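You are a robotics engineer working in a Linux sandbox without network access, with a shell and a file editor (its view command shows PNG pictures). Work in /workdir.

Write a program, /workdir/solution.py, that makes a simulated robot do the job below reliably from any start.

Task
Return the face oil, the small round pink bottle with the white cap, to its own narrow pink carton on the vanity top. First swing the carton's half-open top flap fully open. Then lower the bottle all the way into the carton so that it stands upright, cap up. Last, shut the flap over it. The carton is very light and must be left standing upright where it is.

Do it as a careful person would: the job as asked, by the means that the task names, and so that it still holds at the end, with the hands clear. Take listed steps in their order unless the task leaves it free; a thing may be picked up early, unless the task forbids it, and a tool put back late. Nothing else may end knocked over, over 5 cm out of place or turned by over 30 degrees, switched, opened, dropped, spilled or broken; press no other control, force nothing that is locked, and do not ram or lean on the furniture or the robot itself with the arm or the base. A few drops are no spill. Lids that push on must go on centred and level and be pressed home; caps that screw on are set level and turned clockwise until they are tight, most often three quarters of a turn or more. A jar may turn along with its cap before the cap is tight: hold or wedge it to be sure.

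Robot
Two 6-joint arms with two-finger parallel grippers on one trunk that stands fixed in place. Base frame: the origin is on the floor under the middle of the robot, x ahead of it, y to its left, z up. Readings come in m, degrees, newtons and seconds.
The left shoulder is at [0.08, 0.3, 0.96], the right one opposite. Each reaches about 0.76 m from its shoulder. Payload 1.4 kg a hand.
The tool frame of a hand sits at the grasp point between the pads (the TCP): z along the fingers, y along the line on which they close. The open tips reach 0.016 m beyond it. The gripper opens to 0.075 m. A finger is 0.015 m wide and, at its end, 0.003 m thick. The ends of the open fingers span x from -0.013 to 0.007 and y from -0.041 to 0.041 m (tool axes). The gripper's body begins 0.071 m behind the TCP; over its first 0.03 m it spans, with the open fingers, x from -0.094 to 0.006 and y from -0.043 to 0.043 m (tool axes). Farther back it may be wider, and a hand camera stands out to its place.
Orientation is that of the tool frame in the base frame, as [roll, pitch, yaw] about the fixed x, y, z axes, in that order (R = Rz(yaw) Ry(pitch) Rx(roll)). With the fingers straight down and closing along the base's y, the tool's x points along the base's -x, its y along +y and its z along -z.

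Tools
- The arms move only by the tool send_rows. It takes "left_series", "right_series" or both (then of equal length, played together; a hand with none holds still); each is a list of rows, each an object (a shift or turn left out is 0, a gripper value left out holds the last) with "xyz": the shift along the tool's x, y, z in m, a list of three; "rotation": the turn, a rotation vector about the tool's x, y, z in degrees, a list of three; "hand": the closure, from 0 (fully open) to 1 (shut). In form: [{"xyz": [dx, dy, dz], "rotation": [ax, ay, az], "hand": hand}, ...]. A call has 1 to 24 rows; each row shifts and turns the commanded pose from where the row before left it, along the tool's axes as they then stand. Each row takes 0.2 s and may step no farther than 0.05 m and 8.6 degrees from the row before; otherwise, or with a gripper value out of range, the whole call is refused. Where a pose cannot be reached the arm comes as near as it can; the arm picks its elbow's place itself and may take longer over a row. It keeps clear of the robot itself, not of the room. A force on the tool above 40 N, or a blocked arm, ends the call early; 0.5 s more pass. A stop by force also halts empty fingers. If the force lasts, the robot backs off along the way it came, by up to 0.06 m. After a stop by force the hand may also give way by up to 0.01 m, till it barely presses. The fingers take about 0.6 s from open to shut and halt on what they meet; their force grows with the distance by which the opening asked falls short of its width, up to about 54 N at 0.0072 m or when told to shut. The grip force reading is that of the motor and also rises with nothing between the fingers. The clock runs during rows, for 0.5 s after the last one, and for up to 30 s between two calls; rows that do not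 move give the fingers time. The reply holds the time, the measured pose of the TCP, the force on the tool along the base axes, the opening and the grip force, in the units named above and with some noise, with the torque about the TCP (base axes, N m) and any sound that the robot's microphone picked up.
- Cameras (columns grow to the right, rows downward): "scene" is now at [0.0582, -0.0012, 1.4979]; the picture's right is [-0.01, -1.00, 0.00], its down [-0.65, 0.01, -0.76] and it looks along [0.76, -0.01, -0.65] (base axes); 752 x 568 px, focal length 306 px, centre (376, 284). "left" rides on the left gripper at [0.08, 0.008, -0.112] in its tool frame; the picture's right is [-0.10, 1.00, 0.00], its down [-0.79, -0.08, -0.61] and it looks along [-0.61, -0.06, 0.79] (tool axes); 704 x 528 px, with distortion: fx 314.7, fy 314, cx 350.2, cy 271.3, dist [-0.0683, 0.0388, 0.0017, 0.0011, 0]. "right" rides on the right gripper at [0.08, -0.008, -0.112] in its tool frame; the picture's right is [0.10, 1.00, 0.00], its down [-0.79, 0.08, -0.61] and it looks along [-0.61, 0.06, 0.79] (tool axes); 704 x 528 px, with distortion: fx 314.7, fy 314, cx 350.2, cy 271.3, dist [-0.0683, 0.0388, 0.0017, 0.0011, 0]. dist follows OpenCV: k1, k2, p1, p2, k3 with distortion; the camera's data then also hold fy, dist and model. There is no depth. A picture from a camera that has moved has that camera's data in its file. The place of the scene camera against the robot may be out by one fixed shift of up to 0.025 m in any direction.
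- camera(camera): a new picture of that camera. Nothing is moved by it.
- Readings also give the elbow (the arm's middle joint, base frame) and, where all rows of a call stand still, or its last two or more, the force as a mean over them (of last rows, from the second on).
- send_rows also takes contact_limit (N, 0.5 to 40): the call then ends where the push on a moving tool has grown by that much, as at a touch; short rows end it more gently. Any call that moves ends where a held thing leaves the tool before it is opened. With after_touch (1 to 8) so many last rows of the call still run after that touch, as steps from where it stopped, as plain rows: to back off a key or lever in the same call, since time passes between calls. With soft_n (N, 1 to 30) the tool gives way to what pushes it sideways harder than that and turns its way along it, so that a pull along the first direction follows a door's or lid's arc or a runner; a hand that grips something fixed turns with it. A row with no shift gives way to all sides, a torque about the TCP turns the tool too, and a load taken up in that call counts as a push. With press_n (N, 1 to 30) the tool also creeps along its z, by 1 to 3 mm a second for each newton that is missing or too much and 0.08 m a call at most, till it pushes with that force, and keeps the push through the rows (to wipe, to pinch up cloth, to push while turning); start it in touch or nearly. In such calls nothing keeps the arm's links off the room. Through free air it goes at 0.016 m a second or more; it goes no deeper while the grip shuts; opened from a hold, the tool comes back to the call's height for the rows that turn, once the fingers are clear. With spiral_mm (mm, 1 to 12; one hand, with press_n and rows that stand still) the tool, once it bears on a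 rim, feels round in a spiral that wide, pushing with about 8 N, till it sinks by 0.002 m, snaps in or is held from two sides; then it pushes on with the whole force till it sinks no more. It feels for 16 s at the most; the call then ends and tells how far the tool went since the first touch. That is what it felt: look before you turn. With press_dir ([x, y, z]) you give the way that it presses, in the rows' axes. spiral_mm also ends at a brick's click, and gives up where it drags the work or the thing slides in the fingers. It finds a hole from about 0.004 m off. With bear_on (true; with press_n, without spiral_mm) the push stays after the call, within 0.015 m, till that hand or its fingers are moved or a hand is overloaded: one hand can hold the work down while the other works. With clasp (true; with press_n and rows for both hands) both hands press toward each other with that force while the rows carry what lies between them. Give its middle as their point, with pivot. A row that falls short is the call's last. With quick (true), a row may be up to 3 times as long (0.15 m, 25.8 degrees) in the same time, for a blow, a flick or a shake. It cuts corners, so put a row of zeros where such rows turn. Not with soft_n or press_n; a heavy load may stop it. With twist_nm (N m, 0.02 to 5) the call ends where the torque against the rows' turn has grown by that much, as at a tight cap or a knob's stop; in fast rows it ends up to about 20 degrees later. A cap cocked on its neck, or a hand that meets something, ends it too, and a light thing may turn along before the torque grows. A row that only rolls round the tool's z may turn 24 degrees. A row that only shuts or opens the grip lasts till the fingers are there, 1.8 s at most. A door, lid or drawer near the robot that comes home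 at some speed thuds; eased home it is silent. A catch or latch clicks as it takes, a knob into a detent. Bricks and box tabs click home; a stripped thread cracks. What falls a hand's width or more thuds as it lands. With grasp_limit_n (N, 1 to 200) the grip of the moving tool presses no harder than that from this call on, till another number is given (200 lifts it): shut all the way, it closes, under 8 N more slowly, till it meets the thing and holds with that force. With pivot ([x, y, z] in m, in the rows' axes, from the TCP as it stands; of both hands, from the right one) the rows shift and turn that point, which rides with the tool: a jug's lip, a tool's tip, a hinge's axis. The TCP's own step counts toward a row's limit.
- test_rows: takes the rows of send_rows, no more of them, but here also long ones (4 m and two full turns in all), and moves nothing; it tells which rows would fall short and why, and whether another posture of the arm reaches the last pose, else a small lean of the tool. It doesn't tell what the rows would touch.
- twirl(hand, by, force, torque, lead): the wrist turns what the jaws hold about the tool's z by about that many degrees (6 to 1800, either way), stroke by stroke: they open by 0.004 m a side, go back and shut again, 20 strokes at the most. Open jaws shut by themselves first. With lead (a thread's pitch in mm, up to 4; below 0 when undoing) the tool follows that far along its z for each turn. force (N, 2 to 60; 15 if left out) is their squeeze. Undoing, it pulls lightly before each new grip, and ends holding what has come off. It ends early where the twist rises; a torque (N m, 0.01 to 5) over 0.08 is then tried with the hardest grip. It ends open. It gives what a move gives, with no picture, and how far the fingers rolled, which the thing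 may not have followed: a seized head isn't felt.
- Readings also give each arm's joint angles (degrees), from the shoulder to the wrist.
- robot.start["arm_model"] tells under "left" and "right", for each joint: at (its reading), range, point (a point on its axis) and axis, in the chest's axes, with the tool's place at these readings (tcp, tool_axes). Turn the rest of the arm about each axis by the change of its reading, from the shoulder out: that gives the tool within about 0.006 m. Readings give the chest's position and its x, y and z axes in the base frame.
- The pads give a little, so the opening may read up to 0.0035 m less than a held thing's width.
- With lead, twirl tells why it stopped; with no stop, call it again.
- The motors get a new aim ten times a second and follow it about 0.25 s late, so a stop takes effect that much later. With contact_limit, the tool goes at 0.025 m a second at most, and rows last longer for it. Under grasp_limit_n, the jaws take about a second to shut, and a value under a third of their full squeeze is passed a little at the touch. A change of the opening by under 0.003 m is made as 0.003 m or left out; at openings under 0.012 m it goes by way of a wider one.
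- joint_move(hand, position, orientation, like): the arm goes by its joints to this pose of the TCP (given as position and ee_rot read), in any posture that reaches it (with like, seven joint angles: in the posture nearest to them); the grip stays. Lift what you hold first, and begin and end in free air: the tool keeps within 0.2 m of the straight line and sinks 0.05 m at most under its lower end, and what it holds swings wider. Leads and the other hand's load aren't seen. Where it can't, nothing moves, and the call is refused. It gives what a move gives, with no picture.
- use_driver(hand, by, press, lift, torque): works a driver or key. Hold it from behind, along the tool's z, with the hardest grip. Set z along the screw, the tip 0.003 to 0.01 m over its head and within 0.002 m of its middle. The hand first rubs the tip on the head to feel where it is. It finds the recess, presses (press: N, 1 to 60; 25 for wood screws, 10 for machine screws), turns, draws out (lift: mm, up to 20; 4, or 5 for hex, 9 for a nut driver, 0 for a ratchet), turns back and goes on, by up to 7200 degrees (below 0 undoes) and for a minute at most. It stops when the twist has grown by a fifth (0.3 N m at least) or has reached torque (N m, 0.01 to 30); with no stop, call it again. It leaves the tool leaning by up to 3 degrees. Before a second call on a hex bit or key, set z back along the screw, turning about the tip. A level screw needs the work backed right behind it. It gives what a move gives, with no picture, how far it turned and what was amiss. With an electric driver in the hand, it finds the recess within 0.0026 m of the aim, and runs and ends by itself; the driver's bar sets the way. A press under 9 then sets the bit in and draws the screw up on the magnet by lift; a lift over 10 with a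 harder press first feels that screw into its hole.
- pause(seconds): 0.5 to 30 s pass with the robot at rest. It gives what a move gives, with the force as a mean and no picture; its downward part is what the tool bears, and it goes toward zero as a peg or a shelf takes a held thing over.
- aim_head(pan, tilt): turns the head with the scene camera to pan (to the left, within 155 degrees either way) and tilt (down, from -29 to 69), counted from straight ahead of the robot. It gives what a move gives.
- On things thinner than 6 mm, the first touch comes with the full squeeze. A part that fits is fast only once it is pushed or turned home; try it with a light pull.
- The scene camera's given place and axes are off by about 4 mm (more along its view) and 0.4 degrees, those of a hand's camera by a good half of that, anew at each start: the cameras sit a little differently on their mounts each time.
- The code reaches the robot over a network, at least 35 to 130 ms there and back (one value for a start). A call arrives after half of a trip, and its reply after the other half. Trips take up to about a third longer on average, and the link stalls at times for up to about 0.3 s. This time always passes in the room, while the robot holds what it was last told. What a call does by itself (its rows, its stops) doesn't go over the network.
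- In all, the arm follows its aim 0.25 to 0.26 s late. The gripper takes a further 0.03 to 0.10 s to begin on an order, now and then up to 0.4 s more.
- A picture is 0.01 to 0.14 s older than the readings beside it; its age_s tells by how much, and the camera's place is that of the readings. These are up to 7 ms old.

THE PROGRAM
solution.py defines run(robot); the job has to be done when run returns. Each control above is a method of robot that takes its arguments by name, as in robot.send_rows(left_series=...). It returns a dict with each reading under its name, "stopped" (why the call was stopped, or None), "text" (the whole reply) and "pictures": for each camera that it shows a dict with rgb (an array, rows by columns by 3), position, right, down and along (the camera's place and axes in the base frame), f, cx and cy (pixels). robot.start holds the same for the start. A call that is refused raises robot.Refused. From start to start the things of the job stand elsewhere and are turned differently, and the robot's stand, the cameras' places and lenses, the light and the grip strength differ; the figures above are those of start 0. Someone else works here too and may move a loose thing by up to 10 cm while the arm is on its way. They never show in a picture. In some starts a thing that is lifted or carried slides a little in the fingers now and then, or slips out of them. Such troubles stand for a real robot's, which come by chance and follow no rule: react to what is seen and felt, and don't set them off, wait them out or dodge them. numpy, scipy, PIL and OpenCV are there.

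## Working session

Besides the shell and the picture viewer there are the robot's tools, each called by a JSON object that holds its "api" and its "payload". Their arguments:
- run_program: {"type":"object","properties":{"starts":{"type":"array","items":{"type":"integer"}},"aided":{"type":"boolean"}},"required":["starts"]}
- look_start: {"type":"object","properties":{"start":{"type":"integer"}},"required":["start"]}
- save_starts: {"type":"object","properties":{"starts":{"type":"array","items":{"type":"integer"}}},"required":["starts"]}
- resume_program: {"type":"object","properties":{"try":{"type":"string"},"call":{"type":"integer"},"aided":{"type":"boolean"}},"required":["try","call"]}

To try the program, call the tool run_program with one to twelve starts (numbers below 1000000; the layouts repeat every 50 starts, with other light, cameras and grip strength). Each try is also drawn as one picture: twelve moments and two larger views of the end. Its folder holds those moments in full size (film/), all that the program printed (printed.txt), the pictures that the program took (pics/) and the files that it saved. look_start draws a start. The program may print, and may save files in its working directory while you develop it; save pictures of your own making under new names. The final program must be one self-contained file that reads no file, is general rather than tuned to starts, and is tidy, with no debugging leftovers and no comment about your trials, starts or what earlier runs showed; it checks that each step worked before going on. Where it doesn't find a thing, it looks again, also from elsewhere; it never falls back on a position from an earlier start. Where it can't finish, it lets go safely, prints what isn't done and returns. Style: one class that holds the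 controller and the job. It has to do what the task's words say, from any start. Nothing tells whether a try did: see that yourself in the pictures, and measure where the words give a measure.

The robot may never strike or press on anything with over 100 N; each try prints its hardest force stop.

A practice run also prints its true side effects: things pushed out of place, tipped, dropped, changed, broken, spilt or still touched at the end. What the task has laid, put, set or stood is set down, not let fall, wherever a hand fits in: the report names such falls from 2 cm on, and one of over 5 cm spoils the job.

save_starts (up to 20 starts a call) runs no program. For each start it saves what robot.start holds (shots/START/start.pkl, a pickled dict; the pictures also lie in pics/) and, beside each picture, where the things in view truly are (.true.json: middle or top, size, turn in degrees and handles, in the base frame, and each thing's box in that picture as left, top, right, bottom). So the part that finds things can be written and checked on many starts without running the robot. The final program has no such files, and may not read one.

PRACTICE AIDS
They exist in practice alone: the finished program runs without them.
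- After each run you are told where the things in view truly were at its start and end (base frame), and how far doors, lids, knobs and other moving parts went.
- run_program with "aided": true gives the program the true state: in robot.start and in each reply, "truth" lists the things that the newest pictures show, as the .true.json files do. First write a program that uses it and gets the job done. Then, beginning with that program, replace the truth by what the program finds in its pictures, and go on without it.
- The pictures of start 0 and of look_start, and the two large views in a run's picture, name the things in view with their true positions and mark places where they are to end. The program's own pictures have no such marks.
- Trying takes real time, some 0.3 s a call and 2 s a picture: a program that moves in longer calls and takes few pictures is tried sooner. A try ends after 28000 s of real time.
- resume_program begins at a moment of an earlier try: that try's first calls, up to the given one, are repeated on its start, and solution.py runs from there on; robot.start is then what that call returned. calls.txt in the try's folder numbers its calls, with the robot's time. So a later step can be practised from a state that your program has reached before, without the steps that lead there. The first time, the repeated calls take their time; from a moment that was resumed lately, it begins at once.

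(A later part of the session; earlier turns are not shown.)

```bash
cd /workdir/dev; cat p1_geo.py p2_vis.py
```

```text
"""Put the face oil back into its carton: open the flap, lower the bottle in, shut the flap."""
from copy import copy
from functools import lru_cache
from itertools import product
from types import SimpleNamespace

import cv2
import numpy as np
from scipy.sparse.csgraph import dijkstra
from scipy.spatial import ConvexHull
from scipy.spatial.transform import Rotation

UP = np.array([0.0, 0.0, 1.0])
DEG = np.pi / 180
SIDE = {"left": 1, "right": -1}
OTHER = {"left": "right", "right": "left"}

# The things (m). Carton frame: middle of its foot, z up, x toward the flap's hinge.
TOP = 0.88
HALF_LONG, HALF_WIDE, FLOOR, RIM = 0.022, 0.019, 0.002, 0.1115
FLAP_LONG, TAB_AT, TAB_LONG, TAB_HALF = 0.044, 0.0425, 0.0118, 0.0163
FLAP_STOP = 160 * DEG
BODY_R, CAP_R, SHOULDER, CAP_FOOT, BOTTLE_H = 0.0148, 0.0119, 0.072, 0.078, 0.1048
ROLL_TOP = 1.163

# The arm (m, rad): upper arm, forearm, wrist link, TCP seen from the wrist, joint limits.
UPPER, FORE, WRIST = 0.264, 0.2522, 0.0738
TCP = np.array([0.0435, 0.0, 0.1666])
LOW = np.array([-100, -80, 20, -68, -80, -110]) * DEG
HIGH = np.array([100, 110, 155, 96, 80, 110]) * DEG
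OPEN = 0.075
# A finger from tip to root, in tool axes: z, x of its back, x of its belly, thickness.
FINGER = np.array([[0.0162, -0.0026, 0.0056, 0.0025], [0.0054, -0.0119, 0.0056, 0.0045],
                   [-0.0086, -0.0224, 0.0056, 0.0073], [-0.0236, -0.0334, 0.0056, 0.0133],
                   [-0.0486, -0.0624, 0.0056, 0.0235], [-0.0590, -0.0940, 0.0066, 0.0260]])
TIP, TIP_CORNER = np.array([0.0015, 0, 0.0162]), np.array([0.0056, 0, 0.0162])
# Where a hand's camera sits, and a line of sight that passes under the fingers.
LENS, SIGHT = np.array([0.0795, 0.0078, -0.1123]), np.array([-0.309, 0, 0.951])
# Where the fingertips' lowest corners go to take the bottle by its cap.
CAP_GRIP = np.array([0.003, 0, BOTTLE_H - 0.012])


# ---------------------------------------------------------------- frames and kinematics

def unit(v):
    return np.asarray(v, float) / np.linalg.norm(v)


def heading(angle):
    return np.array([np.cos(angle), np.sin(angle), 0.0])


def wrap(angle):
    return (angle + np.pi) % (2 * np.pi) - np.pi


def turn(vector):
    return cv2.Rodrigues(np.array(vector, float))[0]


def turn_vector(R):
    return Rotation.from_matrix(R).as_rotvec()


def frame(R=None, p=(0, 0, 0)):
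    T = np.eye(4)
    T[:3, 3] = p
    if R is not None:
        T[:3, :3] = R
    return T


def twist(v):
    return frame(turn(v[3:]), v[:3])


def inverse(T):
    return frame(T[:3, :3].T, -T[:3, :3].T @ T[:3, 3])


def carry(T, points):
    return np.asarray(points) @ T[:3, :3].T + T[:3, 3]


def shifted(T, by):
    return frame(T[:3, :3], T[:3, 3] + by)


def between(A, B, share):
    return frame(A[:3, :3] @ turn(share * turn_vector(A[:3, :3].T @ B[:3, :3])),
                 A[:3, 3] + share * (B[:3, 3] - A[:3, 3]))


def span(A, B):
    """The way from one pose to another as a length, with the turn counted in."""
    step = inverse(A) @ B
    return max(np.linalg.norm(step[:3, 3]), 0.25 * np.linalg.norm(turn_vector(step[:3, :3])), 1e-6)


def eased(length, pace):
    """Shares of a way in strides of at most pace, with shorter ones toward its end."""
    left, stride = [0.0], min(pace, 0.001)
    while left[-1] + stride < length:
        left.append(left[-1] + stride)
        stride = min(pace, 2 * stride)
    return 1 - np.array(left[::-1]) / length


def pointing(azimuth, pitch, roll=0.0):
    """Tool axes with the fingers heading along azimuth, raised by pitch from straight down."""
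    return turn(azimuth * UP) @ turn([0, np.pi - pitch, 0]) @ turn(roll * UP)


def flap_frame(angle):
    return frame(turn([0, angle, 0]), [HALF_LONG, 0, RIM])


def arm_chain(hand, q):
    """Shoulder, elbow and wrist points and the tool's pose for six joint angles."""
    out = heading(q[0])
    points = [np.array([0.06, 0.3 * SIDE[hand], 0.96]) + 0.02 * out]
    for length, lean in zip((UPPER, FORE, WRIST), np.cumsum(q[1:4])):
        points.append(points[-1] + length * (np.sin(lean) * out + np.cos(lean) * UP))
    R = turn(q[0] * UP) @ turn([0, sum(q[1:4]), 0]) @ turn([q[4], 0, 0]) @ turn(q[5] * UP)
    return np.array(points), frame(R, points[-1] + R @ TCP)


def tool_pose(hand, q):
    return arm_chain(hand, q)[1]


def joint_angles(hand, T):
    """Joint angles for a tool pose; out of reach, the elbow's angle comes out as zero."""
    R = T[:3, :3]
    wrist = T[:3, 3] - R @ TCP - [0.06, 0.3 * SIDE[hand], 0.96]
    pan = np.arctan2(wrist[1], wrist[0])
    lean = np.arctan2(R[:, 2] @ heading(pan), R[2, 2])
    lean += 2 * np.pi * (lean < -np.pi / 2)
    out, up = np.hypot(*wrist[:2]) - 0.02 - WRIST * np.sin(lean), wrist[2] - WRIST * np.cos(lean)
    bend = np.arccos(np.clip((out ** 2 + up ** 2 - UPPER ** 2 - FORE ** 2) / (2 * UPPER * FORE), -1, 1))
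    lift = np.arctan2(out, up) - np.arctan2(FORE * np.sin(bend), UPPER + FORE * np.cos(bend))
    M = (turn(pan * UP) @ turn([0, lean, 0])).T @ R
    return np.array([pan, lift, bend, lean - lift - bend,
                     np.arctan2(-M[1, 2], M[2, 2]), np.arctan2(-M[0, 1], M[0, 0])])


def joint_line(hand, A, B, pace):
    """Poses on the line that is straight in the joints, about pace apart and closer toward its end."""
    a, b = joint_angles(hand, A), joint_angles(hand, B)
    length = max(span(A, B), 0.2 * np.abs(b - a).max())
    return [tool_pose(hand, a + share * (b - a)) for share in eased(length, pace)]


def flap_angles(start, end):
    return np.linspace(start, end, max(2, int(abs(end - start) / (17 * DEG)) + 1))


def holding(held, azimuth, rest):
    """The tool's pose that has the held bottle in that pose, with the fingers at this azimuth about its axis."""
    T = inverse(held)
    return rest @ frame(turn((azimuth - np.arctan2(T[1, 2], T[0, 2])) * UP)) @ T


def girth(held):
    """The bottle's width where the fingertips have it."""
    return 2 * (CAP_R if carry(inverse(held), TIP)[2] > SHOULDER else BODY_R)


def lying(yaw):
    """The bottle on its side, with its body over the origin, its cap toward yaw and its x axis down."""
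    return frame(turn(yaw * UP) @ turn([0, np.pi / 2, 0]), BODY_R * UP - CAP_FOOT / 2 * heading(yaw))


def stands(T):
    return T[2, 2] > 0.7


def settled(T):
    """The pose in which a thing that is let go at T comes to rest on the top."""
    if stands(T):
        return frame(turn(np.arctan2(T[1, 0], T[0, 0]) * UP), [*T[:2, 3], TOP])
    return frame(lying(np.arctan2(T[1, 2], T[0, 2]))[:3, :3], [*T[:2, 3], TOP + BODY_R])


def finger_corners(opening, side):
    return np.array([[x, side * (opening / 2 + y), z] for z, back, belly, thick in FINGER
                     for x in (back, belly) for y in (0, thick)])


# ---------------------------------------------------------------- pictures

BACK, PINK, DARK, CAP, LINING = range(5)
PINKNESS = np.array([0, 1, 0, 0, 0.7])
LIGHTNESS = np.array([0, 0, -1, 0, 0])
RING = np.array([[1, -1, 0], [1, 1, 0], [-1, 1, 0], [-1, -1, 0]]) * [HALF_LONG, HALF_WIDE, 0]
# Flat panels (part, corner, two sides, outer and inner look) and the bottle's drums.
PANELS = [("carton", RING[i], RING[(i + 1) % 4] - RING[i], RIM * UP, PINK, DARK) for i in range(4)] + [
    ("flap", *np.array([[0, -HALF_WIDE, 0], [0, 2 * HALF_WIDE, 0], [-FLAP_LONG, 0, 0]]), PINK, LINING),
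    ("flap", *np.array([[-TAB_AT, -TAB_HALF, 0], [0, 2 * TAB_HALF, 0], [0, 0, -TAB_LONG]]), PINK, LINING)]
FLAP_ANGLES = np.arange(0, 161, 4) * DEG
DRUMS = [(BODY_R, 0, SHOULDER, PINK), (CAP_R, SHOULDER, CAP_FOOT, PINK), (CAP_R, CAP_FOOT, BOTTLE_H, CAP)]
BOUNDS = {"carton": np.vstack([RING, RING + RIM * UP]),
          "flap": np.array([[x, y, z] for x in (-FLAP_LONG, 0) for y in (-HALF_WIDE, HALF_WIDE)
                            for z in (-TAB_LONG, 0)]),
          "bottle": np.array([[x, y, z] for x in (-BODY_R, BODY_R) for y in (-BODY_R, BODY_R)
                              for z in (0, BOTTLE_H)])}


def prepare(data):
    """A picture with its lens, its pose as read, and maps of pinkness and brightness."""
    rgb = data["rgb"].astype(np.float32) + 2
    logs = np.log(cv2.GaussianBlur(rgb, (0, 0), 0.7))
    grey, tint = logs.mean(2), logs[..., ::2] - logs[..., 1:2]
    few = logs[::4, ::4].reshape(-1, 3)
    bright = few.mean(1) > np.median(few.mean(1))
    white = np.median(few[bright].mean(1))
    tints = (few[:, ::2] - few[:, 1:2])[bright & (few.max(1) <= max(np.log(252), white))]
    cast_of_light = np.median(tints, 0)
    for _ in range(3):
        near = np.linalg.norm(tints - cast_of_light, axis=1) < 0.04
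        if near.any():
            cast_of_light = tints[near].mean(0)
    along, across = (tint - cast_of_light) @ [0.89, 0.45], (tint - cast_of_light) @ [-0.45, 0.89]
    pink = np.clip((along - 0.02) / 0.12, 0, 1) * np.exp(-(across / (0.025 + 0.25 * np.abs(along))) ** 4)
    pink *= np.clip((0.8 - along) / 0.2, 0, 1) * np.clip((grey - white + 1.5) / 0.4, 0, 1)
    U, _, Vt = np.linalg.svd(np.column_stack([data["right"], data["down"], data["along"]]))
    return SimpleNamespace(
        rgb=rgb, maps=np.dstack([pink, grey - white]).astype(np.float32),
        hidden=np.zeros(grey.shape, np.float32), size=np.array(grey.shape[::-1]),
        pose=frame(U @ Vt, data["position"]), f=np.array([data["f"], data.get("fy", data["f"])]),
        centre=np.array([data["cx"], data["cy"]]) - 0.5, dist=np.array(data.get("dist", np.zeros(5))))


def project(pic, points):
    z = np.maximum(points[..., 2], 1e-3)
    x, y = np.clip(points[..., 0] / z, -2, 2), np.clip(points[..., 1] / z, -2, 2)
    k1, k2, p1, p2, k3 = pic.dist
    r = x * x + y * y
    return np.stack([x * k + 2 * p1 * x * y + p2 * (r + 2 * x * x),
                     y * k + 2 * p2 * x * y + p1 * (r + 2 * y * y)], -1) * pic.f + pic.centre


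def rays(pic, pixels):
    d = np.concatenate([(pixels - pic.centre) / pic.f, np.ones(pixels.shape[:-1] + (1,))], -1)
    for _ in range(3):
        d[..., :2] += (pixels - project(pic, d)) / pic.f
    return d


def sample(image, pixels):
    at = pixels.reshape(len(pixels), -1, 2).astype(np.float32)
    values = cv2.remap(image, at[..., 0], at[..., 1], cv2.INTER_LINEAR, borderMode=cv2.BORDER_REPLICATE)
    return values.reshape(pixels.shape[:-1] + image.shape[2:])


def hide(pic, points, margin):
    """Marks the hull of these points (camera frame) as covered in the picture."""
    points = points[points[:, 2] > 0.02]
    if len(points) > 2:
        hull = cv2.convexHull(project(pic, points).astype(np.int32))
        cv2.fillConvexPoly(pic.hidden, hull, 1)
        cv2.polylines(pic.hidden, [hull], True, 1, 2 * margin)


def trace(parts, directions):
    """Depth, number and look of the first model surface along each ray."""
    depth = np.full(len(directions), 9.0)
    face, look = np.full(len(directions), -1), np.full(len(directions), BACK)

    def hit(met, t, number, kind):
        met = met & (t > 0.01) & (t < depth)
        depth[met], face[met], look[met] = t[met], number, np.broadcast_to(kind, met.shape)[met]

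    for number, (part, corner, one, two, outer, inner) in enumerate(PANELS):
        if part in parts:
            eye, d = inverse(parts[part])[:3, 3] - corner, directions @ parts[part][:3, :3]
            normal = np.cross(one, two)
            if part == "flap" and parts[part][:3, :3] @ unit(normal) @ parts["carton"][:3, 2] > 0.4:
                inner = DARK
            t = -(eye @ normal) / (d @ normal + 1e-15)
            at = (eye + t[:, None] * d) @ np.column_stack([one / (one @ one), two / (two @ two)])
            hit(((at >= 0) & (at <= 1)).all(1), t, number, np.where(d @ normal < 0, outer, inner))
    if "bottle" in parts:
        eye, d = inverse(parts["bottle"])[:3, 3], directions @ parts["bottle"][:3, :3]
        a, b = (d[:, :2] ** 2).sum(1) + 1e-12, d[:, :2] @ eye[:2]
        for radius, foot, head, kind in DRUMS:
            square = b * b - a * (eye[:2] @ eye[:2] - radius ** 2)
            root = np.sqrt(np.maximum(square, 0))
            ends = (np.array([[foot], [head]]) - eye[2]) / (d[:, 2] + 1e-12)
            enter, leave = np.maximum((-b - root) / a, ends.min(0)), np.minimum((root - b) / a, ends.max(0))
            hit((square > 0) & (enter < leave), enter, len(PANELS) + kind, kind)
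    return depth, face, look


def placed(parts, points, names):
    result = np.zeros_like(points)
    for name, T in parts.items():
        result[names == name] = carry(T, points[names == name])
    return result


def model_lines(parts):
    """The straight pieces (part, from, to) of the model's edges and outlines."""
    lines = []
    for part, corner, one, two, _, _ in PANELS:
        if part in parts:
            lines += [(part, corner, corner + two), (part, corner + two, corner + two + one),
                      (part, corner, corner + one) if part == "carton" else (part, corner + one, corner + one + two)]
    if "bottle" in parts:
        eye = inverse(parts["bottle"])[:3, 3]
        facing, far = np.arctan2(eye[1], eye[0]), np.hypot(*eye[:2]) + 1e-9
        for radius, foot, head in ((BODY_R, 0.004, SHOULDER - 0.005), (CAP_R, CAP_FOOT + 0.001, BOTTLE_H - 0.002)):
            for side in (-1, 1):
                edge = radius * heading(facing + side * np.arccos(min(radius / far, 1)))
                lines.append(("bottle", edge + foot * UP, edge + head * UP))
        for radius, z in ((BODY_R - 0.001, 0.0009), (CAP_R, CAP_FOOT), (CAP_R - 0.0005, BOTTLE_H)):
            for angle in facing + np.array([-48, -24, 0, 24, 48, 132, 156, 180, 204, 228]) * DEG:
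                middle, half = radius * heading(angle) + z * UP, 0.21 * radius * heading(angle + np.pi / 2)
                lines.append(("bottle", middle - half, middle + half))
    return lines


def edge_samples(pic, parts, lines, spacing):
    """Points along the lines, each with its pixel and the line's normal there."""
    points, ways, names = [np.zeros((0, 3))], [np.zeros((0, 3))], []
    for part, a, b in lines:
        ends = project(pic, carry(parts[part], [a, b]))
        count = int(min(np.linalg.norm(ends[1] - ends[0]), 600) / spacing + 0.6)
        points.append(a + np.outer((np.arange(count) + 0.5) / max(count, 1), b - a))
        ways.append(np.tile(unit(b - a), (count, 1)))
        names += [part] * count
    points, names = np.vstack(points), np.array(names, str)
    seen = placed(parts, points, names)
    pixels = project(pic, seen)
    along = project(pic, placed(parts, points + 1e-4 * np.vstack(ways), names)) - pixels
    along /= np.linalg.norm(along, axis=1, keepdims=True) + 1e-12
    return SimpleNamespace(points=points, names=names, seen=seen, pixels=pixels, normals=along[:, ::-1] * [1, -1])


def thing_edges(pic, parts, names, spacing=4):
    """Edge samples of the named parts that the picture should show, with the looks on both sides."""
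    edges = edge_samples(pic, parts, [line for line in model_lines(parts) if line[0] in names], spacing)
    beside = edges.pixels[:, None] + np.array([-2.2, -0.9, 0.9, 2.2])[:, None] * edges.normals[:, None]
    _, face, look = (a.reshape(-1, 4) for a in trace(parts, rays(pic, beside.reshape(-1, 2))))
    depth = edges.seen[:, 2]
    keep = (face[:, 0] == face[:, 1]) & (face[:, 2] == face[:, 3]) & (face[:, 1] != face[:, 2]) & (depth > 0.03)
    keep &= trace(parts, edges.seen / np.maximum(depth, 1e-3)[:, None])[0] > depth - 0.004
    keep &= ((edges.pixels > 5) & (edges.pixels < pic.size - 6)).all(1)
    if keep.any():
        keep &= sample(pic.hidden, edges.pixels[:, None])[:, 0] == 0
    edges.looks = look[:, 1:3]
    return SimpleNamespace(**{name: values[keep] for name, values in vars(edges).items()})


def finger_edges(pic, parts):
    """Edge samples of the camera's own open fingers."""
    lines = []
    for side in (-1, 1):
        inner = [np.array([back, side * OPEN / 2, z]) for z, back, _, _ in FINGER[:4]]
        outer = [np.array([belly, side * (OPEN / 2 + thick), z]) for z, _, belly, thick in FINGER[:5]]
        inner[0] = 0.6 * inner[0] + 0.4 * inner[1]
        for chain in (inner[::-side], outer[::side]):
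            lines += [("tool", a, b) for a, b in zip(chain, chain[1:])]
    edges = edge_samples(pic, parts, lines, 3)
    edges.looks = np.tile([DARK, BACK], (len(edges.points), 1))
    return edges


def match_edges(pic, edges, reach):
    """For each sample, how far along its normal the fitting picture edge lies, and how clear it is."""
    pad = 6
    steps = np.arange(-2 * reach - pad, 2 * reach + pad + 1) / 2
    aside = np.array([-1.2, 0, 1.2])[:, None] * (edges.normals[:, ::-1] * [-1, 1])[:, None, None]
    grid = edges.pixels[:, None, None] + steps[:, None, None] * edges.normals[:, None, None] + aside
    middle = np.arange(pad, len(steps) - pad)
    offsets, rows = steps[middle], np.arange(len(grid))

    def jump(image, width):
        total = np.cumsum(sample(image, grid).mean(2), 1)
        return (total[:, middle + width] - total[:, middle] - total[:, middle - 1] + total[:, middle - width - 1]) / width

    change, colour = jump(pic.maps, 5), jump(pic.rgb, 2)
    pinker, lighter = np.diff(PINKNESS[edges.looks]), np.diff(LIGHTNESS[edges.looks])
    plain = ((np.abs(pinker) < 0.5) & (lighter == 0))[:, 0]
    score = np.where(lighter != 0, lighter * change[..., 1], 1.5 * np.sign(pinker) * change[..., 0])
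    score[plain] = np.linalg.norm(colour[plain], axis=2) / 40 * (reach <= 3)
    best = np.argmax(score * np.exp(-0.35 * (offsets / reach) ** 2), 1)
    clear = np.clip(score[rows, best], 0, 1)
    slope = np.maximum(np.einsum("nkc,nc->nk", colour, jump(pic.rgb, 5)[rows, best]), 0)
    slope *= np.exp(-0.5 * ((offsets - offsets[best, None]) / 1.6) ** 2)
    peak = np.maximum(slope - 0.5 * slope.max(1, keepdims=True), 0) + 1e-9
    return peak @ offsets / peak.sum(1), np.where(clear > 0.15, clear, 0) * np.where(plain, 0.6, 1)


def pixel_shifts(pic, place, x, free, points, names):
    """Derivatives of the points' pixels by the free entries of the state."""
    base = project(pic, placed(place(x), points, names))
    slopes = np.zeros(base.shape + (len(x),))
    for i in free:
        moved = x.copy()
        moved[i] += 1e-6
        slopes[..., i] = (project(pic, placed(place(moved), points, names)) - base) / 1e-6
    return slopes


def fit_edges(pic, place, outline, free, prior, spread, x, reaches):
    """Iterated Kalman update of the state from the edges; place(x) gives the parts in the camera frame."""
    known = np.linalg.inv(spread)
    fit = SimpleNamespace(x=prior, spread=spread, support={}, count={}, surprise=0.0)
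    for reach in reaches:
        edges = outline(place(x))
        if len(edges.points) < 6:
            return fit
        offsets, clear = match_edges(pic, edges, reach)
        J = np.einsum("nci,nc->ni", pixel_shifts(pic, place, x, free, edges.points, edges.names), edges.normals)
        step = np.zeros(len(x))
        for scale in np.geomspace(0.7 * reach, max(0.5, reach / 5), 5):
            weight = clear / (1 + ((J @ step - offsets) / scale) ** 2) ** 1.5 / max(1, reach / 3) ** 2
            sure = J.T @ (J * weight[:, None]) + known
            step = np.linalg.solve(sure, J.T @ (weight * offsets) + known @ (prior - x))
        x = x + step
    good = (clear > 0) * np.exp(-0.5 * ((offsets - J @ step) / 0.8) ** 2)
    for name in set(edges.names):
        fit.support[name], fit.count[name] = good[edges.names == name].mean(), np.sum(edges.names == name)
    fit.x, fit.spread, fit.surprise = x, np.linalg.inv(sure), np.sqrt((x - prior) @ known @ (x - prior))
    return fit


def slide(pic, parts, reach):
    """Slides the model's picture over the real one; gives the best shift in pixels and its score."""
    corners = project(pic, np.vstack([carry(T, BOUNDS[name]) for name, T in parts.items()]))
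    low, high = np.maximum(corners.min(0), -60), np.minimum(corners.max(0), pic.size + 60)
    if (high - low < 4).any():
        return np.zeros(2), 0.0
    step = max(1, int(max(high - low) / 55))
    band, reach = max(2, int(0.06 * max(high - low) / step)), int(reach / step) + 1
    low, high = (low // step).astype(int) - band - 1, (high // step).astype(int) + band + 2
    grid = np.stack(np.meshgrid(np.arange(low[0], high[0]), np.arange(low[1], high[1])), -1) * step + (step - 1) / 2
    look = trace(parts, rays(pic, grid.reshape(-1, 2)))[2].reshape(grid.shape[:2])
    near = cv2.dilate((look != BACK).astype(np.uint8), np.ones((2 * band + 1,) * 2, np.uint8)) > 0
    model = np.dstack([np.select([look == PINK, look == LINING, near], [1.0, 0.2, -1.0], 0),
                       np.select([look == DARK, look == PINK, look == CAP], [1.0, -0.3, -1.0], 0)])
    corner, size = (low - reach) * step, high - low + 2 * reach
    cut = np.float32([[1, 0, -corner[0]], [0, 1, -corner[1]]])
    maps, free = (cv2.warpAffine(image, cut, tuple(int(n) for n in size * step), flags=cv2.INTER_NEAREST)
                  for image in (pic.maps, 1 - pic.hidden))
    real = np.dstack([np.minimum(1.5 * maps[..., 0], 1) - 0.4, 1.3 * np.clip(-2 * maps[..., 1] - 1.4, 0, 1) - 0.3])
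    real = cv2.resize(real * free[..., None], tuple(int(n) for n in size), interpolation=cv2.INTER_AREA)
    scores = cv2.matchTemplate(real, model.astype(np.float32), cv2.TM_CCORR) / max(np.sum(look != BACK), 1)
    best = np.unravel_index(np.argmax(scores), scores.shape)
    return (np.array(best[::-1]) - reach) * step, scores[best]


def flap_colours(pic, parts):
    """For each of the FLAP_ANGLES, how much better the colours fit with the flap there than with none, in flaps."""
    flaps = [parts["carton"] @ flap_frame(angle) for angle in FLAP_ANGLES]
    corners = project(pic, np.vstack([carry(T, BOUNDS["flap"]) for T in flaps]))
    low, high = np.clip(corners.min(0), 0, pic.size - 1), np.clip(corners.max(0), 0, pic.size - 1)
    grid = np.stack(np.meshgrid(*np.linspace(low, high, 70).T), -1)
    maps, free = sample(pic.maps, grid).reshape(-1, 2), sample(pic.hidden, grid).ravel() == 0
    pink, dark = np.minimum(1.5 * maps[:, 0], 1), np.clip(-2 * maps[:, 1] - 1.4, 0, 1)
    fitting = np.array([0.5 - pink, pink - 0.5, 0.5 - pink + dark - 0.3, 0.5 - pink, pink - 0.2]) * free
    directions, bare = rays(pic, grid.reshape(-1, 2)), {name: T for name, T in parts.items() if name != "flap"}
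    scores = np.array([fitting[trace(some, directions)[2], np.arange(len(pink))].mean()
                       for some in [bare] + [dict(bare, flap=T) for T in flaps]])
    return (scores[1:] - scores[0]) * np.prod((high - low) / pic.f * flaps[0][2, 3]) / (2 * HALF_WIDE * FLAP_LONG)


def peaks(values, count):
    return [i for i in np.argsort(-values) if values[i] == values[max(i - 2, 0):i + 3].max()][:count]


def pink_spots(pic, size):
    """Middles (pixels) of the pink patches of about that size, the plainest first."""
    blurred = cv2.GaussianBlur(pic.maps[..., 0] * (1 - pic.hidden), (0, 0), size)
    rows, columns = np.nonzero((blurred == cv2.dilate(blurred, np.ones((4 * size - 1,) * 2, np.uint8))) & (blurred > 0.25))
    return np.column_stack([columns, rows])[np.argsort(-blurred[rows, columns])].astype(float)


def find_roll(pic, lens):
    """Pixel of the paper roll's top, a dark hole in a white ring, with the score of the match."""
    step = 0.004
    level = np.stack(np.meshgrid(np.arange(0.4, 0.92, step), np.arange(-0.6, 0.1, step), [ROLL_TOP], indexing="ij"), -1)
    pixels = project(pic, carry(inverse(lens), level[:, :, 0]))
    light = np.exp(np.minimum(sample(pic.maps[..., 1].copy(), pixels), 0))
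    far = np.hypot(*np.mgrid[-12:13, -12:13]) * step
    hole, ring = far < 0.015, (far > 0.028) & (far < 0.042)
    darkest = cv2.erode(light, ring.astype(np.uint8))
    score = darkest - cv2.filter2D(light, -1, hole / hole.sum())
    best = np.unravel_index(np.argmax(cv2.GaussianBlur(score, (0, 0), 1)), score.shape)
    return pixels[best], score[best]
```

```bash
cd /workdir/dev; cat p3_solid.py p4_core.py
```

```text
# ---------------------------------------------------------------- clearances

def block(xs, ys, zs):
    return np.array([[x, y, z] for x in xs for y in ys for z in zs], float)


def drum(radius, low, high, middle=(0, 0), sides=10):
    ring = [radius / np.cos(np.pi / sides) * heading(2 * np.pi * k / sides) for k in range(sides)]
    return np.array([p + [*middle, z] for p in ring for z in (low, high)])


def solid(pieces, spacing):
    """Convex pieces as their face planes, with points spread along their edges."""
    planes, points = [], []
    for corners in pieces:
        hull = ConvexHull(corners)
        normals = hull.equations[:, :3]
        planes.append(np.unique(hull.equations.round(6), axis=0))
        points.append(corners[hull.vertices])
        edges = {tuple(sorted(np.delete(face, k))) for i, face in enumerate(hull.simplices) for k in range(3)
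                 if normals[i] @ normals[hull.neighbors[i, k]] < 0.98}
        for a, b in (corners[list(edge)] for edge in edges):
            points.append(np.linspace(a, b, int(np.linalg.norm(b - a) / spacing) + 2)[1:-1])
    points = np.vstack(points)
    middle = (points.min(0) + points.max(0)) / 2
    return SimpleNamespace(pieces=pieces, planes=np.vstack(planes), points=points, middle=middle,
                           radius=np.linalg.norm(points - middle, axis=1).max(),
                           firsts=np.cumsum([0] + [len(p) for p in planes[:-1]]))


def distances(body, T, points):
    """How far each of the points, carried by T, stays outside the body at the least."""
    planes = body.planes @ T
    beyond = planes[:, :3] @ points.T + planes[:, 3:]
    return np.min([piece.max(0) for piece in np.split(beyond, body.firsts[1:])], 0)


def gap(one, at_one, two, at_two):
    T = inverse(at_one) @ at_two
    apart = np.linalg.norm(carry(T, two.middle) - one.middle) - one.radius - two.radius
    if apart > 0.03:
        return apart
    return min(distances(one, T, two.points).min(), distances(two, inverse(T), one.points).min())


def room_between(bodies, scene):
    """The least gap between (solid, pose) bodies and a scene of (solid, pose, margin)."""
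    return min((gap(*body, other, at) - margin for body in bodies for other, at, margin in scene), default=1.0)


def penalty(*rooms):
    """Grows as any of these spare distances runs out."""
    return np.inf if min(rooms) < 0 else float(np.exp(-np.array(rooms) / 0.006).sum())


def shortest_path(lengths, passable):
    """The shortest path from node 0 to node 1 along passable edges, which are tested only as needed."""
    passable = lru_cache(None)(passable)
    while True:
        following, path = dijkstra(lengths, indices=1, return_predecessors=True)[1], [0]
        if following[0] < 0:
            return None
        while path[-1] != 1:
            path.append(following[path[-1]])
        barred = next(((a, b) for a, b in zip(path, path[1:]) if not passable(a, b)), None)
        if barred is None:
            return path
        lengths[barred] = lengths[barred[::-1]] = 0


def cost_of(plan):
    return plan.cost


@lru_cache(None)
def gripper(opening):
    both = [finger_corners(opening, side) for side in (-1, 1)]
    return solid([corners[a:b] for corners in both for a, b in ((0, 16), (12, 20), (16, 24))] + [
        block((-0.094, 0.007), (-0.046, 0.046), (-0.097, -0.059)), drum(0.033, -0.2, -0.095, (-0.0435, 0), 8),
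        block((-0.01, 0.075), (-0.018, 0.018), (-0.135, -0.11)),
        block((0.068, 0.102), (-0.023, 0.023), (-0.137, -0.1))], 0.015)


def arm_bodies(hand, T, opening):
    q = joint_angles(hand, T)
    points, pan = arm_chain(hand, q)[0], turn(q[0] * UP)
    return [(gripper(round(opening, 3)), T), (CUFF, frame(pan @ turn([0, sum(q[1:4]), 0]), points[2])),
            (FOREARM, frame(pan @ turn([0, sum(q[1:3]), 0]), points[1]))]


CUFF = solid([block((-0.08, 0.04), (-0.04, 0.04), (-0.03, WRIST + 0.03))], 0.04)
FOREARM = solid([block((-0.06, 0.04), (-0.04, 0.04), (-0.04, FORE))], 0.06)
CARTON = solid([BOUNDS["carton"]], 0.008)
WALLS = solid([block(xs, ys, (RIM - 0.02, RIM)) for side in (-1, 1) for xs, ys in (
    (side * np.array([HALF_LONG - 0.001, HALF_LONG]), (-HALF_WIDE, HALF_WIDE)),
    ((-HALF_LONG, HALF_LONG), side * np.array([HALF_WIDE - 0.001, HALF_WIDE])))], 0.002)
BOTTLE = solid([drum(BODY_R, 0, SHOULDER), drum(CAP_R, SHOULDER, BOTTLE_H)], 0.015)
LID = solid([block((-FLAP_LONG, 0), (-HALF_WIDE, HALF_WIDE), (-0.0005, 0.0005)),
             block((-TAB_AT - 0.0005, -TAB_AT + 0.0005), (-TAB_HALF, TAB_HALF), (-TAB_LONG, 0))], 0.003)
LID_POINTS = np.vstack([LID.points, block(np.arange(-0.041, -0.01, 0.003), np.arange(-0.015, 0.016, 0.003), [0])])
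RIM_POINTS = WALLS.points[WALLS.points[:, 2] > RIM - 1e-4]
WEDGE = solid([np.vstack([finger_corners(0, side)[:16] for side in (-1, 1)])], 1)
# The vanity and what stands on it, seen from the foot of the paper roll: the top, the basin's rim, the tap, the
# roll, four bottles, the cosmetics rack, the things in the corner, and the mirror's foot, yoke and head.
MIRROR = frame(turn(34 * DEG * UP), [-0.097, -0.158, 0.293])
BASIN = np.vstack([drum(1, z, z, sides=16)[::2] * [half, half + 0.033, 1] + [0, 0.645, 0]
                   for half, z in ((0.223, 0), (0.205, 0.015))])
VANITY = solid([block((-0.26, 0.3), (-0.4, 1.0), (-0.3, 0)), BASIN,
                block((0.05, 0.25), (0.55, 0.78), (0, 0.12)), drum(0.056, 0, 0.29),
                drum(0.033, 0, 0.14, (0.053, 0.086), 6), drum(0.033, 0, 0.205, (0.108, 0.14), 6),
                drum(0.055, 0, 0.275, (0.193, 0.219), 6), drum(0.03, 0, 0.13, (0.029, -0.142), 6),
                block((0.07, 0.26), (-0.05, 0.13), (0, 0.15)), block((-0.24, 0.1), (-0.42, -0.26), (0, 0.17)),
                drum(0.085, 0, 0.06, MIRROR[:2, 3], 8),
                carry(MIRROR, np.vstack([block((-0.145, 0.145), (-0.02, 0.02), (-0.06, 0.02)),
                                         block((-0.05, 0.05), (-0.02, 0.02), (-0.25, -0.15))])),
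                carry(MIRROR @ frame(turn([-53 * DEG, 0, 0])), drum(0.122, -0.026, 0.026, sides=14))], 0.1)
# Grips on the cap, from steep to nearly level: the hand, and the bottle's pose in its tool frame.
GRIPS = [(hand, inverse(frame(axes, CAP_GRIP - axes @ TIP_CORNER)))
         for hand in SIDE for axes in (pointing(0, pitch * DEG) for pitch in (58, 52, 64, 44, 70, 36, 76))]
# Further grips, on the body or across the cap, which serve only for turning a lying bottle round.
ODD_GRIPS = [(hand, inverse(frame(axes, height * UP + axes @ (0.003 * UP - TIP))))
             for height, pitches in ((0.02, range(42, 139, 16)), (0.055, range(42, 139, 16)), (0.091, (88, 100)))
             for hand in SIDE for axes in (pointing(0, pitch * DEG, roll) for pitch in pitches for roll in (0, np.pi))]
# Where the top is free for standing the bottle aside.
SPOTS = block((-0.195, -0.13, -0.065, 0, 0.06), (0.04, 0.12, 0.2, 0.28, 0.35), [0])


def first_touch(points, axes, spot, sign):
    """Slides shut fingertips with these axes along sign * z through the spot (x, y) till they meet the points.

    Gives the tool's pose, the point that is met, and how much the way changes if the hand strays aside."""
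    start = frame(axes, [*spot, points[0, 2] - sign * 0.06] - axes @ TIP)
    planes = WEDGE.planes @ inverse(start)
    strays = 0.004 * np.array([[0, 0, 0], [1, 0, 0], [-1, 0, 0], [0, 1, 0], [0, -1, 0]])
    rate = sign * planes[:, 2] + 1e-9
    travel = (planes[:, :3] @ points.T + planes[:, 3:] + (strays @ planes[:, :3].T)[..., None]) / rate[:, None]
    enter, leave = travel[:, rate > 0].max(1), travel[:, rate < 0].min(1)
    met = np.where(enter < leave, enter, 1)
    first = met.min(1)
    stray = np.abs(first - first[0]).max() if first[0] < 1 else 1.0
    return shifted(start, sign * min(first[0], 0.08) * UP), points[np.argmin(met[0])], stray


# ---------------------------------------------------------------- the controller and the job

# Entries of the estimated state. Of an arm: fixed joint offsets, the joints' play at the moment and
# the camera's seat; the head camera's seat; small changes to the poses of the things; the flap's angle.
OFFSET = {"left": np.arange(0, 6), "right": np.arange(18, 24)}
PLAY = {hand: entries + 6 for hand, entries in OFFSET.items()}
SEAT = {"left": np.arange(12, 18), "right": np.arange(30, 36), "scene": np.arange(36, 42)}
POSE = {"carton": np.arange(42, 48), "bottle": np.arange(48, 54)}
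FLAP = 54
OFFSET_SPREAD = np.array([0.7, 1.3, 1.3, 2.2, 2.0, 2.6]) * DEG
PLAY_SPREAD = np.array([0.10, 0.12, 0.15, 0.15, 0.15, 0.20]) * DEG
BACKLASH = 0.2 * DEG
# How far a joint's aim has to lead its reading, going down and going up.
LAG = np.array([[-0.24, -0.68, -0.82, -0.4, -0.3, -0.28], [0.29, 0.6, 0.22, 0.6, 0.4, 0.35]]) * DEG
STRAY = np.array([15, 15, 20, 25, 30, 40]) * DEG
STIFFNESS = np.array([80, 80, 80, 10, 10, 10])
PARTS = {"carton": ("carton", "flap"), "bottle": ("bottle",)}
RESTS = {"carton": [frame(turn(yaw * DEG * UP)) for yaw in range(0, 360, 15)],
         "bottle": [frame()] + [lying(yaw * DEG) for yaw in range(0, 360, 15)]}
HOME = {hand: frame(pointing(-10 * side * DEG, 30 * DEG), [0.28, 0.27 * side, 1.08]) for hand, side in SIDE.items()}


def resting(name, T, shift, yaw):
    """Spread of the pose T of a thing that stands or lies on the top; the bottle has no turn about its axis."""
    up = np.abs(T[2, :3]) > 0.7
    return np.concatenate([np.where(up, 2e-4, shift), np.where(up & [True, True, name == "carton"], yaw, 1e-3)])


class FaceOilJob:
    """Keeps one estimate of both arms, the cameras and the things, and does the job by it.

    A step that goes amiss raises RuntimeError; the hands then draw back, and the step begins anew."""

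    def __init__(self, robot):
        self.robot = robot
        self.reading = robot.start
        self.x, self.spread = np.zeros(FLAP + 1), np.eye(FLAP + 1)
        self.base = {}
        self.carrier = None
        self.packed = False
        self.roll = None
        self.setbacks = 0
        self.arms = {}
        for hand, side in SIDE.items():
            read = self.read_pose(hand)
            seat = inverse(read) @ prepare(robot.start["pictures"][hand]).pose
            seat[:3, 3] = LENS * [1, side, 1]
            self.arms[hand] = SimpleNamespace(seat=seat, seat_checks=0, aim=read, angles=joint_angles(hand, read),
                                              slack=0.0, lag=LAG.copy())
            self.forget(OFFSET[hand], OFFSET_SPREAD)
            self.forget(PLAY[hand], PLAY_SPREAD)
            self.forget(SEAT[hand], [0.002] * 3 + [0.004] * 3)
        self.forget(SEAT["scene"], [0.012] * 3 + [0.007] * 3)
        self.set_flap(45 * DEG, 5 * DEG)

    # ------------------------------------------------------------ the estimate

    def forget(self, entries, sizes):
        self.spread[entries, :] = 0
        self.spread[:, entries] = 0
        self.spread[entries, entries] = np.square(sizes)

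    def shake(self, name, sizes, height=0.0):
        """Allows for a thing's having shifted, or turned about its point at that height."""
        lever = np.eye(6)
        lever[0, 4], lever[1, 3] = -height, height
        self.spread[np.ix_(POSE[name], POSE[name])] += lever @ np.diag(np.square(sizes)) @ lever.T

    def put(self, name, pose, sizes):
        self.base[name] = pose
        self.x[POSE[name]] = 0
        self.forget(POSE[name], sizes)

    def put_down(self, name, pose, shift, yaw):
        self.put(name, settled(pose), resting(name, settled(pose), shift, yaw))

    def nudge(self, name, shift, yaw):
        """Allows for a thing's having shifted and turned on the top."""
        self.shake(name, resting(name, self.pose(name), shift, yaw), 0 if name == "carton" else CAP_FOOT / 2)

    def guess(self):
        """A copy of the estimate on which a guess can be tried out."""
        other = copy(self)
        other.x, other.spread, other.base = self.x.copy(), self.spread.copy(), dict(self.base)
        return other

    def adopt(self, guess):
        self.x, self.spread, self.base = guess.x, guess.spread, guess.base

    def set_flap(self, angle, doubt):
        self.x[FLAP] = angle
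        self.forget([FLAP], [doubt])

    def hand_over(self, carrier):
        """From now on the bottle rides with that hand, or with none."""
        bottle, self.carrier = self.pose("bottle"), carrier
        self.put("bottle", inverse(self.pose(carrier)) @ bottle if carrier else bottle, [1e-4] * 6)

    def read_pose(self, hand):
        R = Rotation.from_euler("xyz", self.reading[hand + "_ee_rot"], degrees=True).as_matrix()
        return frame(R, self.reading[hand + "_position"])

    def opening(self, hand):
        return max(self.reading[hand + "_opening"], 0.0)

    def pose(self, name, x=None):
        """Where a hand or a thing truly is."""
        x = self.x if x is None else x
        if name in SIDE:
            arm = self.arms[name]
            return tool_pose(name, arm.angles + x[OFFSET[name]] + x[PLAY[name]] + [arm.slack, 0, 0, 0, 0, 0])
        if name == "flap":
            return self.pose("carton", x) @ flap_frame(x[FLAP])
        T = self.base[name] @ twist(x[POSE[name]])
        return self.pose(self.carrier, x) @ T if name == "bottle" and self.carrier else T

    def doubt(self, hand):
        """How unsure the hand's place is against the carton's, as a length."""
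        def apart(x):
            return self.pose(hand, x)[:3, 3] - (self.pose("carton", x)[:3, 3] if "carton" in self.base else 0)
        J = np.column_stack([apart(self.x + 1e-6 * step) - apart(self.x) for step in np.eye(FLAP + 1)]) / 1e-6
        return np.sqrt(np.linalg.eigvalsh(J @ self.spread @ J.T)[2])

    def lens_pose(self, pic, x):
        if pic.camera == "scene":
            return pic.pose @ twist(x[SEAT["scene"]])
        return self.pose(pic.camera, x) @ self.arms[pic.camera].seat @ twist(x[SEAT[pic.camera]])

    def part_names(self):
        return [part for name in self.base for part in PARTS[name]]

    def parts_in(self, pic, x):
        view = inverse(self.lens_pose(pic, x))
        return {part: view @ self.pose(part, x) for part in self.part_names()}

    def free_entries(self, pic):
        hands = [hand for hand in SIDE if hand in (pic.camera, self.carrier)]
        return np.concatenate([SEAT[pic.camera], [FLAP]] + [POSE[name] for name in self.base]
                              + [entries[hand] for hand in hands for entries in (OFFSET, PLAY)])

    # ------------------------------------------------------------ looking

    def picture(self, camera):
        """A new picture, with the robot's own arms marked as covering it."""
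        pic = prepare(self.robot.camera(camera=camera)["pictures"][camera])
        pic.camera = camera
        if camera in SIDE and self.arms[camera].seat_checks < 2 and self.opening(camera) > OPEN - 0.0008:
            self.check_seat(pic)
        view = inverse(self.lens_pose(pic, self.x))
        farthest = max([carry(view, self.pose(name)[:3, 3] + 0.1 * UP)[2] for name in self.base], default=9)
        for hand in SIDE:
            pieces = [carry(view @ T, piece) for body, T in arm_bodies(hand, self.pose(hand), self.opening(hand))
                      for piece in body.pieces]
            for piece in pieces[:6] if hand == camera else pieces:
                if piece[:, 2].min() < farthest + 0.03:
                    hide(pic, piece, 5 if camera == OTHER[hand] else 3)
        return pic

    def check_seat(self, pic):
        """Finds how the hand's camera sits from where it shows the open fingers."""
        arm, entries = self.arms[pic.camera], SEAT[pic.camera]
        fit = fit_edges(pic, lambda x: {"tool": inverse(arm.seat @ twist(x[entries]))},
                        lambda parts: finger_edges(pic, parts), entries, self.x, self.spread, self.x, (7, 5, 3, 2))
        if fit.support.get("tool", 0) > 0.5:
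            self.x, self.spread = fit.x, fit.spread
            arm.seat_checks += 1

    def fit(self, pic, names, lead, spin=0.0):
        """Fits the named parts to the picture, after sliding the thing `lead` to where it is seen."""
        x = self.x.copy()
        x[POSE[lead][5]] += spin
        place, free = (lambda state: self.parts_in(pic, state)), self.free_entries(pic)
        parts = place(x)
        J = pixel_shifts(pic, place, x, free, BOUNDS[lead].mean(0)[None], np.array([lead]))[0]
        doubt = J @ self.spread @ J.T
        reach = min(3 * np.sqrt(np.linalg.eigvalsh(doubt)[1]), 160)
        if reach > 9 and not (lead == "bottle" and self.carrier):
            shift, _ = slide(pic, {part: parts[part] for part in PARTS[lead]}, reach)
            x += self.spread @ J.T @ np.linalg.solve(doubt + np.eye(2), shift)
        reaches, spacing = ((4, 3, 2, 2), 2.5) if pic.camera == "scene" else ((9, 6, 4, 3, 2, 2), 4)
        fit = fit_edges(pic, place, lambda parts: thing_edges(pic, parts, names, spacing),
                        free, self.x, self.spread, x, reaches)
        borne_out = [part for part in names if part == lead or fit.support.get(part, 1) > 0.45]
        if len(borne_out) < len(names) and fit.support.get(lead, 0) > 0.3:
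            better = self.fit(pic, borne_out, lead, spin)
            better.support, better.count = {**fit.support, **better.support}, {**fit.count, **better.count}
            return better
        fit.reach, fit.merit = reach, fit.support.get(lead, 0) - 0.06 * max(fit.surprise - 3.5, 0)
        return fit

    def match(self, pic, name):
        """Refines the estimate by the picture, following a thing that was nudged a little. True if the thing
        is about where it was thought to be, False if it isn't, None if the picture can't tell."""
        names, spread = self.part_names(), self.spread.copy()
        fit = self.fit(pic, names, name)
        vague = fit.reach > 20
        if fit.count.get(name, 0) < (45 if vague and pic.camera in SIDE else 12):
            return None
        if fit.merit < 0.68:
            self.nudge(name, 0.006, 0.15)
            nudged = max((self.fit(pic, names, name, spin) for spin in ((0, -0.2, 0.2) if name == "carton" else (0,))),
                         key=lambda other: other.merit * (other.count.get(name, 0) >= 12))
            self.spread = spread
            if nudged.merit > max(fit.merit + 0.08, 0.64) and nudged.count[name] >= 12:
                fit = nudged
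        if fit.merit < (0.68 if vague else 0.52):
            return False
        self.x, self.spread = fit.x, fit.spread
        return True

    def look(self, camera, name):
        return self.match(self.picture(camera), name)

    def confirm(self, name, *cameras):
        """Asks one camera after the other till one can tell if the thing is in its place; once a step has
        gone amiss twice, a camera that misses it is overruled by one that shows it."""
        for camera in cameras:
            seen = self.look(camera, name)
            if seen:
                return
            if seen is False and self.setbacks < 2:
                break
        raise RuntimeError(f"the {name} isn't where it was")

    def read_flap(self, cameras, sides=1):
        """Finds the flap at whatever angle it stands, on any of so many sides of the carton, from what the
        cameras show together; False if they don't show it well."""
        pics, expected, guesses = [self.picture(camera) for camera in cameras], self.x[FLAP], []
        self.forget([FLAP], [8 * DEG])
        for pic in pics:
            self.match(pic, "carton")
        for side in range(sides):
            turned = self.guess()
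            if side:
                turned.put_down("carton", self.pose("carton") @ frame(turn(side * np.pi / 2 * UP)), 0.004, 0.08)
            colours = np.array([flap_colours(pic, turned.parts_in(pic, turned.x)) for pic in pics])
            for angle in {expected, *FLAP_ANGLES[[i for gains in (*colours, colours.sum(0)) for i in peaks(gains, 2)]]}:
                guess = turned.guess()
                guess.set_flap(angle, 5 * DEG)
                guess.evidence = {"carton": 4 * (side == 0), "flap": 0}
                for pic in pics:
                    fit = guess.fit(pic, PARTS["carton"], "carton")
                    guess.x, guess.spread = fit.x, fit.spread
                    for part, support in fit.support.items():
                        guess.evidence[part] += (support - 0.45) * fit.count[part]
                guess.evidence["flap"] *= min(0.5 + guess.x[FLAP] / (40 * DEG), 1)  # a shut flap shares the rim's edges
                guess.evidence["flap"] += 15 * np.interp(guess.x[FLAP], FLAP_ANGLES, colours.sum(0))
                guesses.append(guess)
        best = max(guesses, key=lambda guess: guess.evidence["flap"] + guess.evidence["carton"] / 2)
        if best.evidence["flap"] < 6 or best.evidence["carton"] < 20:
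            return False
        self.adopt(best)
        return True

    def search(self, pic, name):
        """Looks all over the picture for a thing of unknown place, in any way that it may rest."""
        lens, (vanity, at_vanity, _) = self.lens_pose(pic, self.x), self.scene()[0]
        if name == "bottle":
            for part in PARTS["carton"]:
                hide(pic, carry(inverse(lens) @ self.pose(part), BOUNDS[part]), 1)
        found, middle = [], (0.05 if name == "carton" else CAP_FOOT / 2) * UP
        for pixel, rest in product(pink_spots(pic, 4 if pic.camera == "scene" else 9)[:24], RESTS[name]):
            way, core = lens[:3, :3] @ rays(pic, pixel), carry(rest, middle)
            spot = lens[:3, 3] + way * (TOP + core[2] - lens[2, 3]) / way[2]
            free = distances(vanity, inverse(at_vanity), spot[None])[0] > 0
            if way[2] < 0 and free and 0.25 < spot[0] < 0.82 and abs(spot[1]) < 0.5:
                T = inverse(lens) @ shifted(rest, spot - core)
                parts = {name: T, "flap": T @ flap_frame(self.x[FLAP])}
                score = slide(pic, {part: parts[part] for part in PARTS[name]}, 0.035 * pic.f[0] / T[2, 3])[1]
                found.append((score + 0.1 * stands(rest), lens @ T))
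        best, least = None, 1.1
        for score, T in sorted(found, key=lambda entry: -entry[0])[:10]:
            guess = self.guess()
            guess.put_down(name, T, 0.02, 0.2)
            fit = guess.fit(pic, PARTS[name], name)
            guess.x, guess.spread, merit = fit.x, fit.spread, fit.merit + score + 0.3 * fit.support.get("flap", 0)
            if fit.support.get(name, 0) > 0.6 and fit.count[name] >= 12 and merit > least:
                best, least = guess, merit
        if best:
            self.adopt(best)
        return bool(best)

    def find(self, camera, name):
        """Looks for a thing where it was last seen standing, and else all over."""
        pic = self.picture(camera)
        return name in self.base and stands(self.pose(name)) and self.match(pic, name) or self.search(pic, name)

    def cap_in_carton(self):
        """Whether the white cap shows in the carton's dark mouth; None if no camera can tell."""
        for camera in ("scene", *SIDE):
            pic = self.picture(camera)
            if self.match(pic, "carton"):
                parts = self.parts_in(pic, self.x)
                spots = carry(parts["carton"], drum(0.003, FLOOR + BOTTLE_H, FLOOR + BOTTLE_H))
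                pixels = project(pic, spots)
                if (trace(parts, spots / spots[:, 2:])[0] > spots[:, 2]).all() and not sample(pic.hidden, pixels).any():
                    return bool(np.median(sample(pic.maps, pixels)[:, 1]) > -0.55)
        return None

    # ------------------------------------------------------------ moving

    def take(self, reply):
        """Takes in new readings; what was known of the joints' play fades as they move."""
        self.reading = reply
        for hand, arm in self.arms.items():
            angles = joint_angles(hand, self.read_pose(hand))
            moved = np.abs(angles - arm.angles)
            arm.slack = np.clip(arm.slack - (angles[0] - arm.angles[0]), -BACKLASH, BACKLASH)
            arm.angles = angles
            kept = np.exp(-moved / (6 * DEG) - moved.max() / (20 * DEG))
            entries = PLAY[hand]
            self.x[entries] *= kept
            self.spread[entries, :] *= kept[:, None]
            self.spread[:, entries] *= kept
            self.spread[entries, entries] += PLAY_SPREAD ** 2 * (1 - kept ** 2)

    def send(self, hand, aims, **options):
        """Leads the arm's aim through these poses."""
        arm, rows = self.arms[hand], []
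        for target in aims:
            start, whole = arm.aim, inverse(arm.aim) @ target
            count = 1 + int(max(np.linalg.norm(whole[:3, 3]) / 0.048, np.linalg.norm(turn_vector(whole[:3, :3])) / (8.3 * DEG)))
            for k in range(count):
                step = inverse(arm.aim) @ between(start, target, (k + 1) / count)
                xyz, rotation = step[:3, 3].round(4), (turn_vector(step[:3, :3]) / DEG).round(2)
                arm.aim = arm.aim @ frame(turn(rotation * DEG), xyz)
                rows.append({"xyz": xyz.tolist(), "rotation": rotation.tolist()})
        for first in range(0, len(rows), 24):
            self.take(self.robot.send_rows(**{hand + "_series": rows[first:first + 24]}, **options))
            if self.reading["stopped"]:
                arm.aim = self.read_pose(hand)
                raise RuntimeError(f"the {hand} arm was stopped: {self.reading['stopped']}")

    def follow(self, hand, poses, free=True):
        """One row for each pose. Every joint is aimed past its goal by what its friction holds back,
        and a move that ends in free air shows anew how much that is."""
        arm = self.arms[hand]
        at, aim = arm.angles.copy(), joint_angles(hand, arm.aim)
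        aims, way, run = [], np.zeros(6, int), np.zeros(6)
        link = at[0] + arm.slack
        for i, T in enumerate(poses):
            goal = joint_angles(hand, T) - self.x[OFFSET[hand]] - self.x[PLAY[hand]]
            if abs(goal[0] - link) > 0.04 * DEG:
                link, goal[0] = goal[0], goal[0] + BACKLASH * np.sign(goal[0] - link)
            else:
                goal[0] = at[0]
            moves = np.abs(goal - at) > 0.04 * DEG
            new = np.where(moves, goal > at, way)
            lag = arm.lag[new, np.arange(6)]
            if i == 0:
                aims += list(np.linspace(aim, np.where(moves, at + lag, aim), 4)[1:])
            run = np.where(new == way, run, 0) + moves * np.abs(goal - at)
            at, way, aim = np.where(moves, goal, at), new, np.where(moves, goal + lag, aim)
            aims.append(aim)
        self.send(hand, [tool_pose(hand, np.clip(q, LOW, HIGH)) for q in aims])
        if free:
            news = np.clip(aim - arm.angles - arm.lag[way, np.arange(6)], -0.5 * DEG, 0.5 * DEG) * (run > 0.12 * DEG)
            arm.lag += 0.3 * news + 0.08 * np.outer([-1, 1], news * (2 * way - 1))

    def go(self, hand, goal, pace=0.005, free=True):
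        """Straight to the goal, easing in at its end."""
        start = self.pose(hand)
        self.follow(hand, [between(start, goal, share) for share in eased(span(start, goal), pace)], free)

    def lean(self, hand, force):
        """Bears down with the fingertips: each soft joint is aimed as far ahead as its share of the force asks."""
        arm = self.arms[hand]
        heights = [carry(tool_pose(hand, arm.angles + step), TIP)[2] for step in 1e-6 * np.eye(7, 6)]
        torque = force * (heights[6] - np.array(heights[:6])) / 1e-6
        friction = arm.lag.mean(0) + np.clip(torque / 0.05, -1, 1) * np.diff(arm.lag, axis=0)[0] / 2
        aims = np.linspace(joint_angles(hand, arm.aim), arm.angles + friction + torque / STIFFNESS, 9)[1:]
        self.send(hand, [tool_pose(hand, np.clip(q, LOW, HIGH)) for q in aims])

    def miss(self, hand, goal, point=TIP):
        return carry(self.pose(hand), point) - carry(goal, point)

    def settle(self, hand, goal, tolerance=0.0015, point=TIP):
        """Goes to the goal till the hand's point has come to rest near enough."""
        for k in range(4):
            if np.linalg.norm(self.miss(hand, goal, point)) > tolerance * (1 + k / 4):
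                self.go(hand, goal, 0.003)

    def squeeze(self, hand, opening, **options):
        self.take(self.robot.send_rows(**{hand + "_series": [{"hand": float(np.clip(1 - opening / OPEN, 0, 1))}]}, **options))
```

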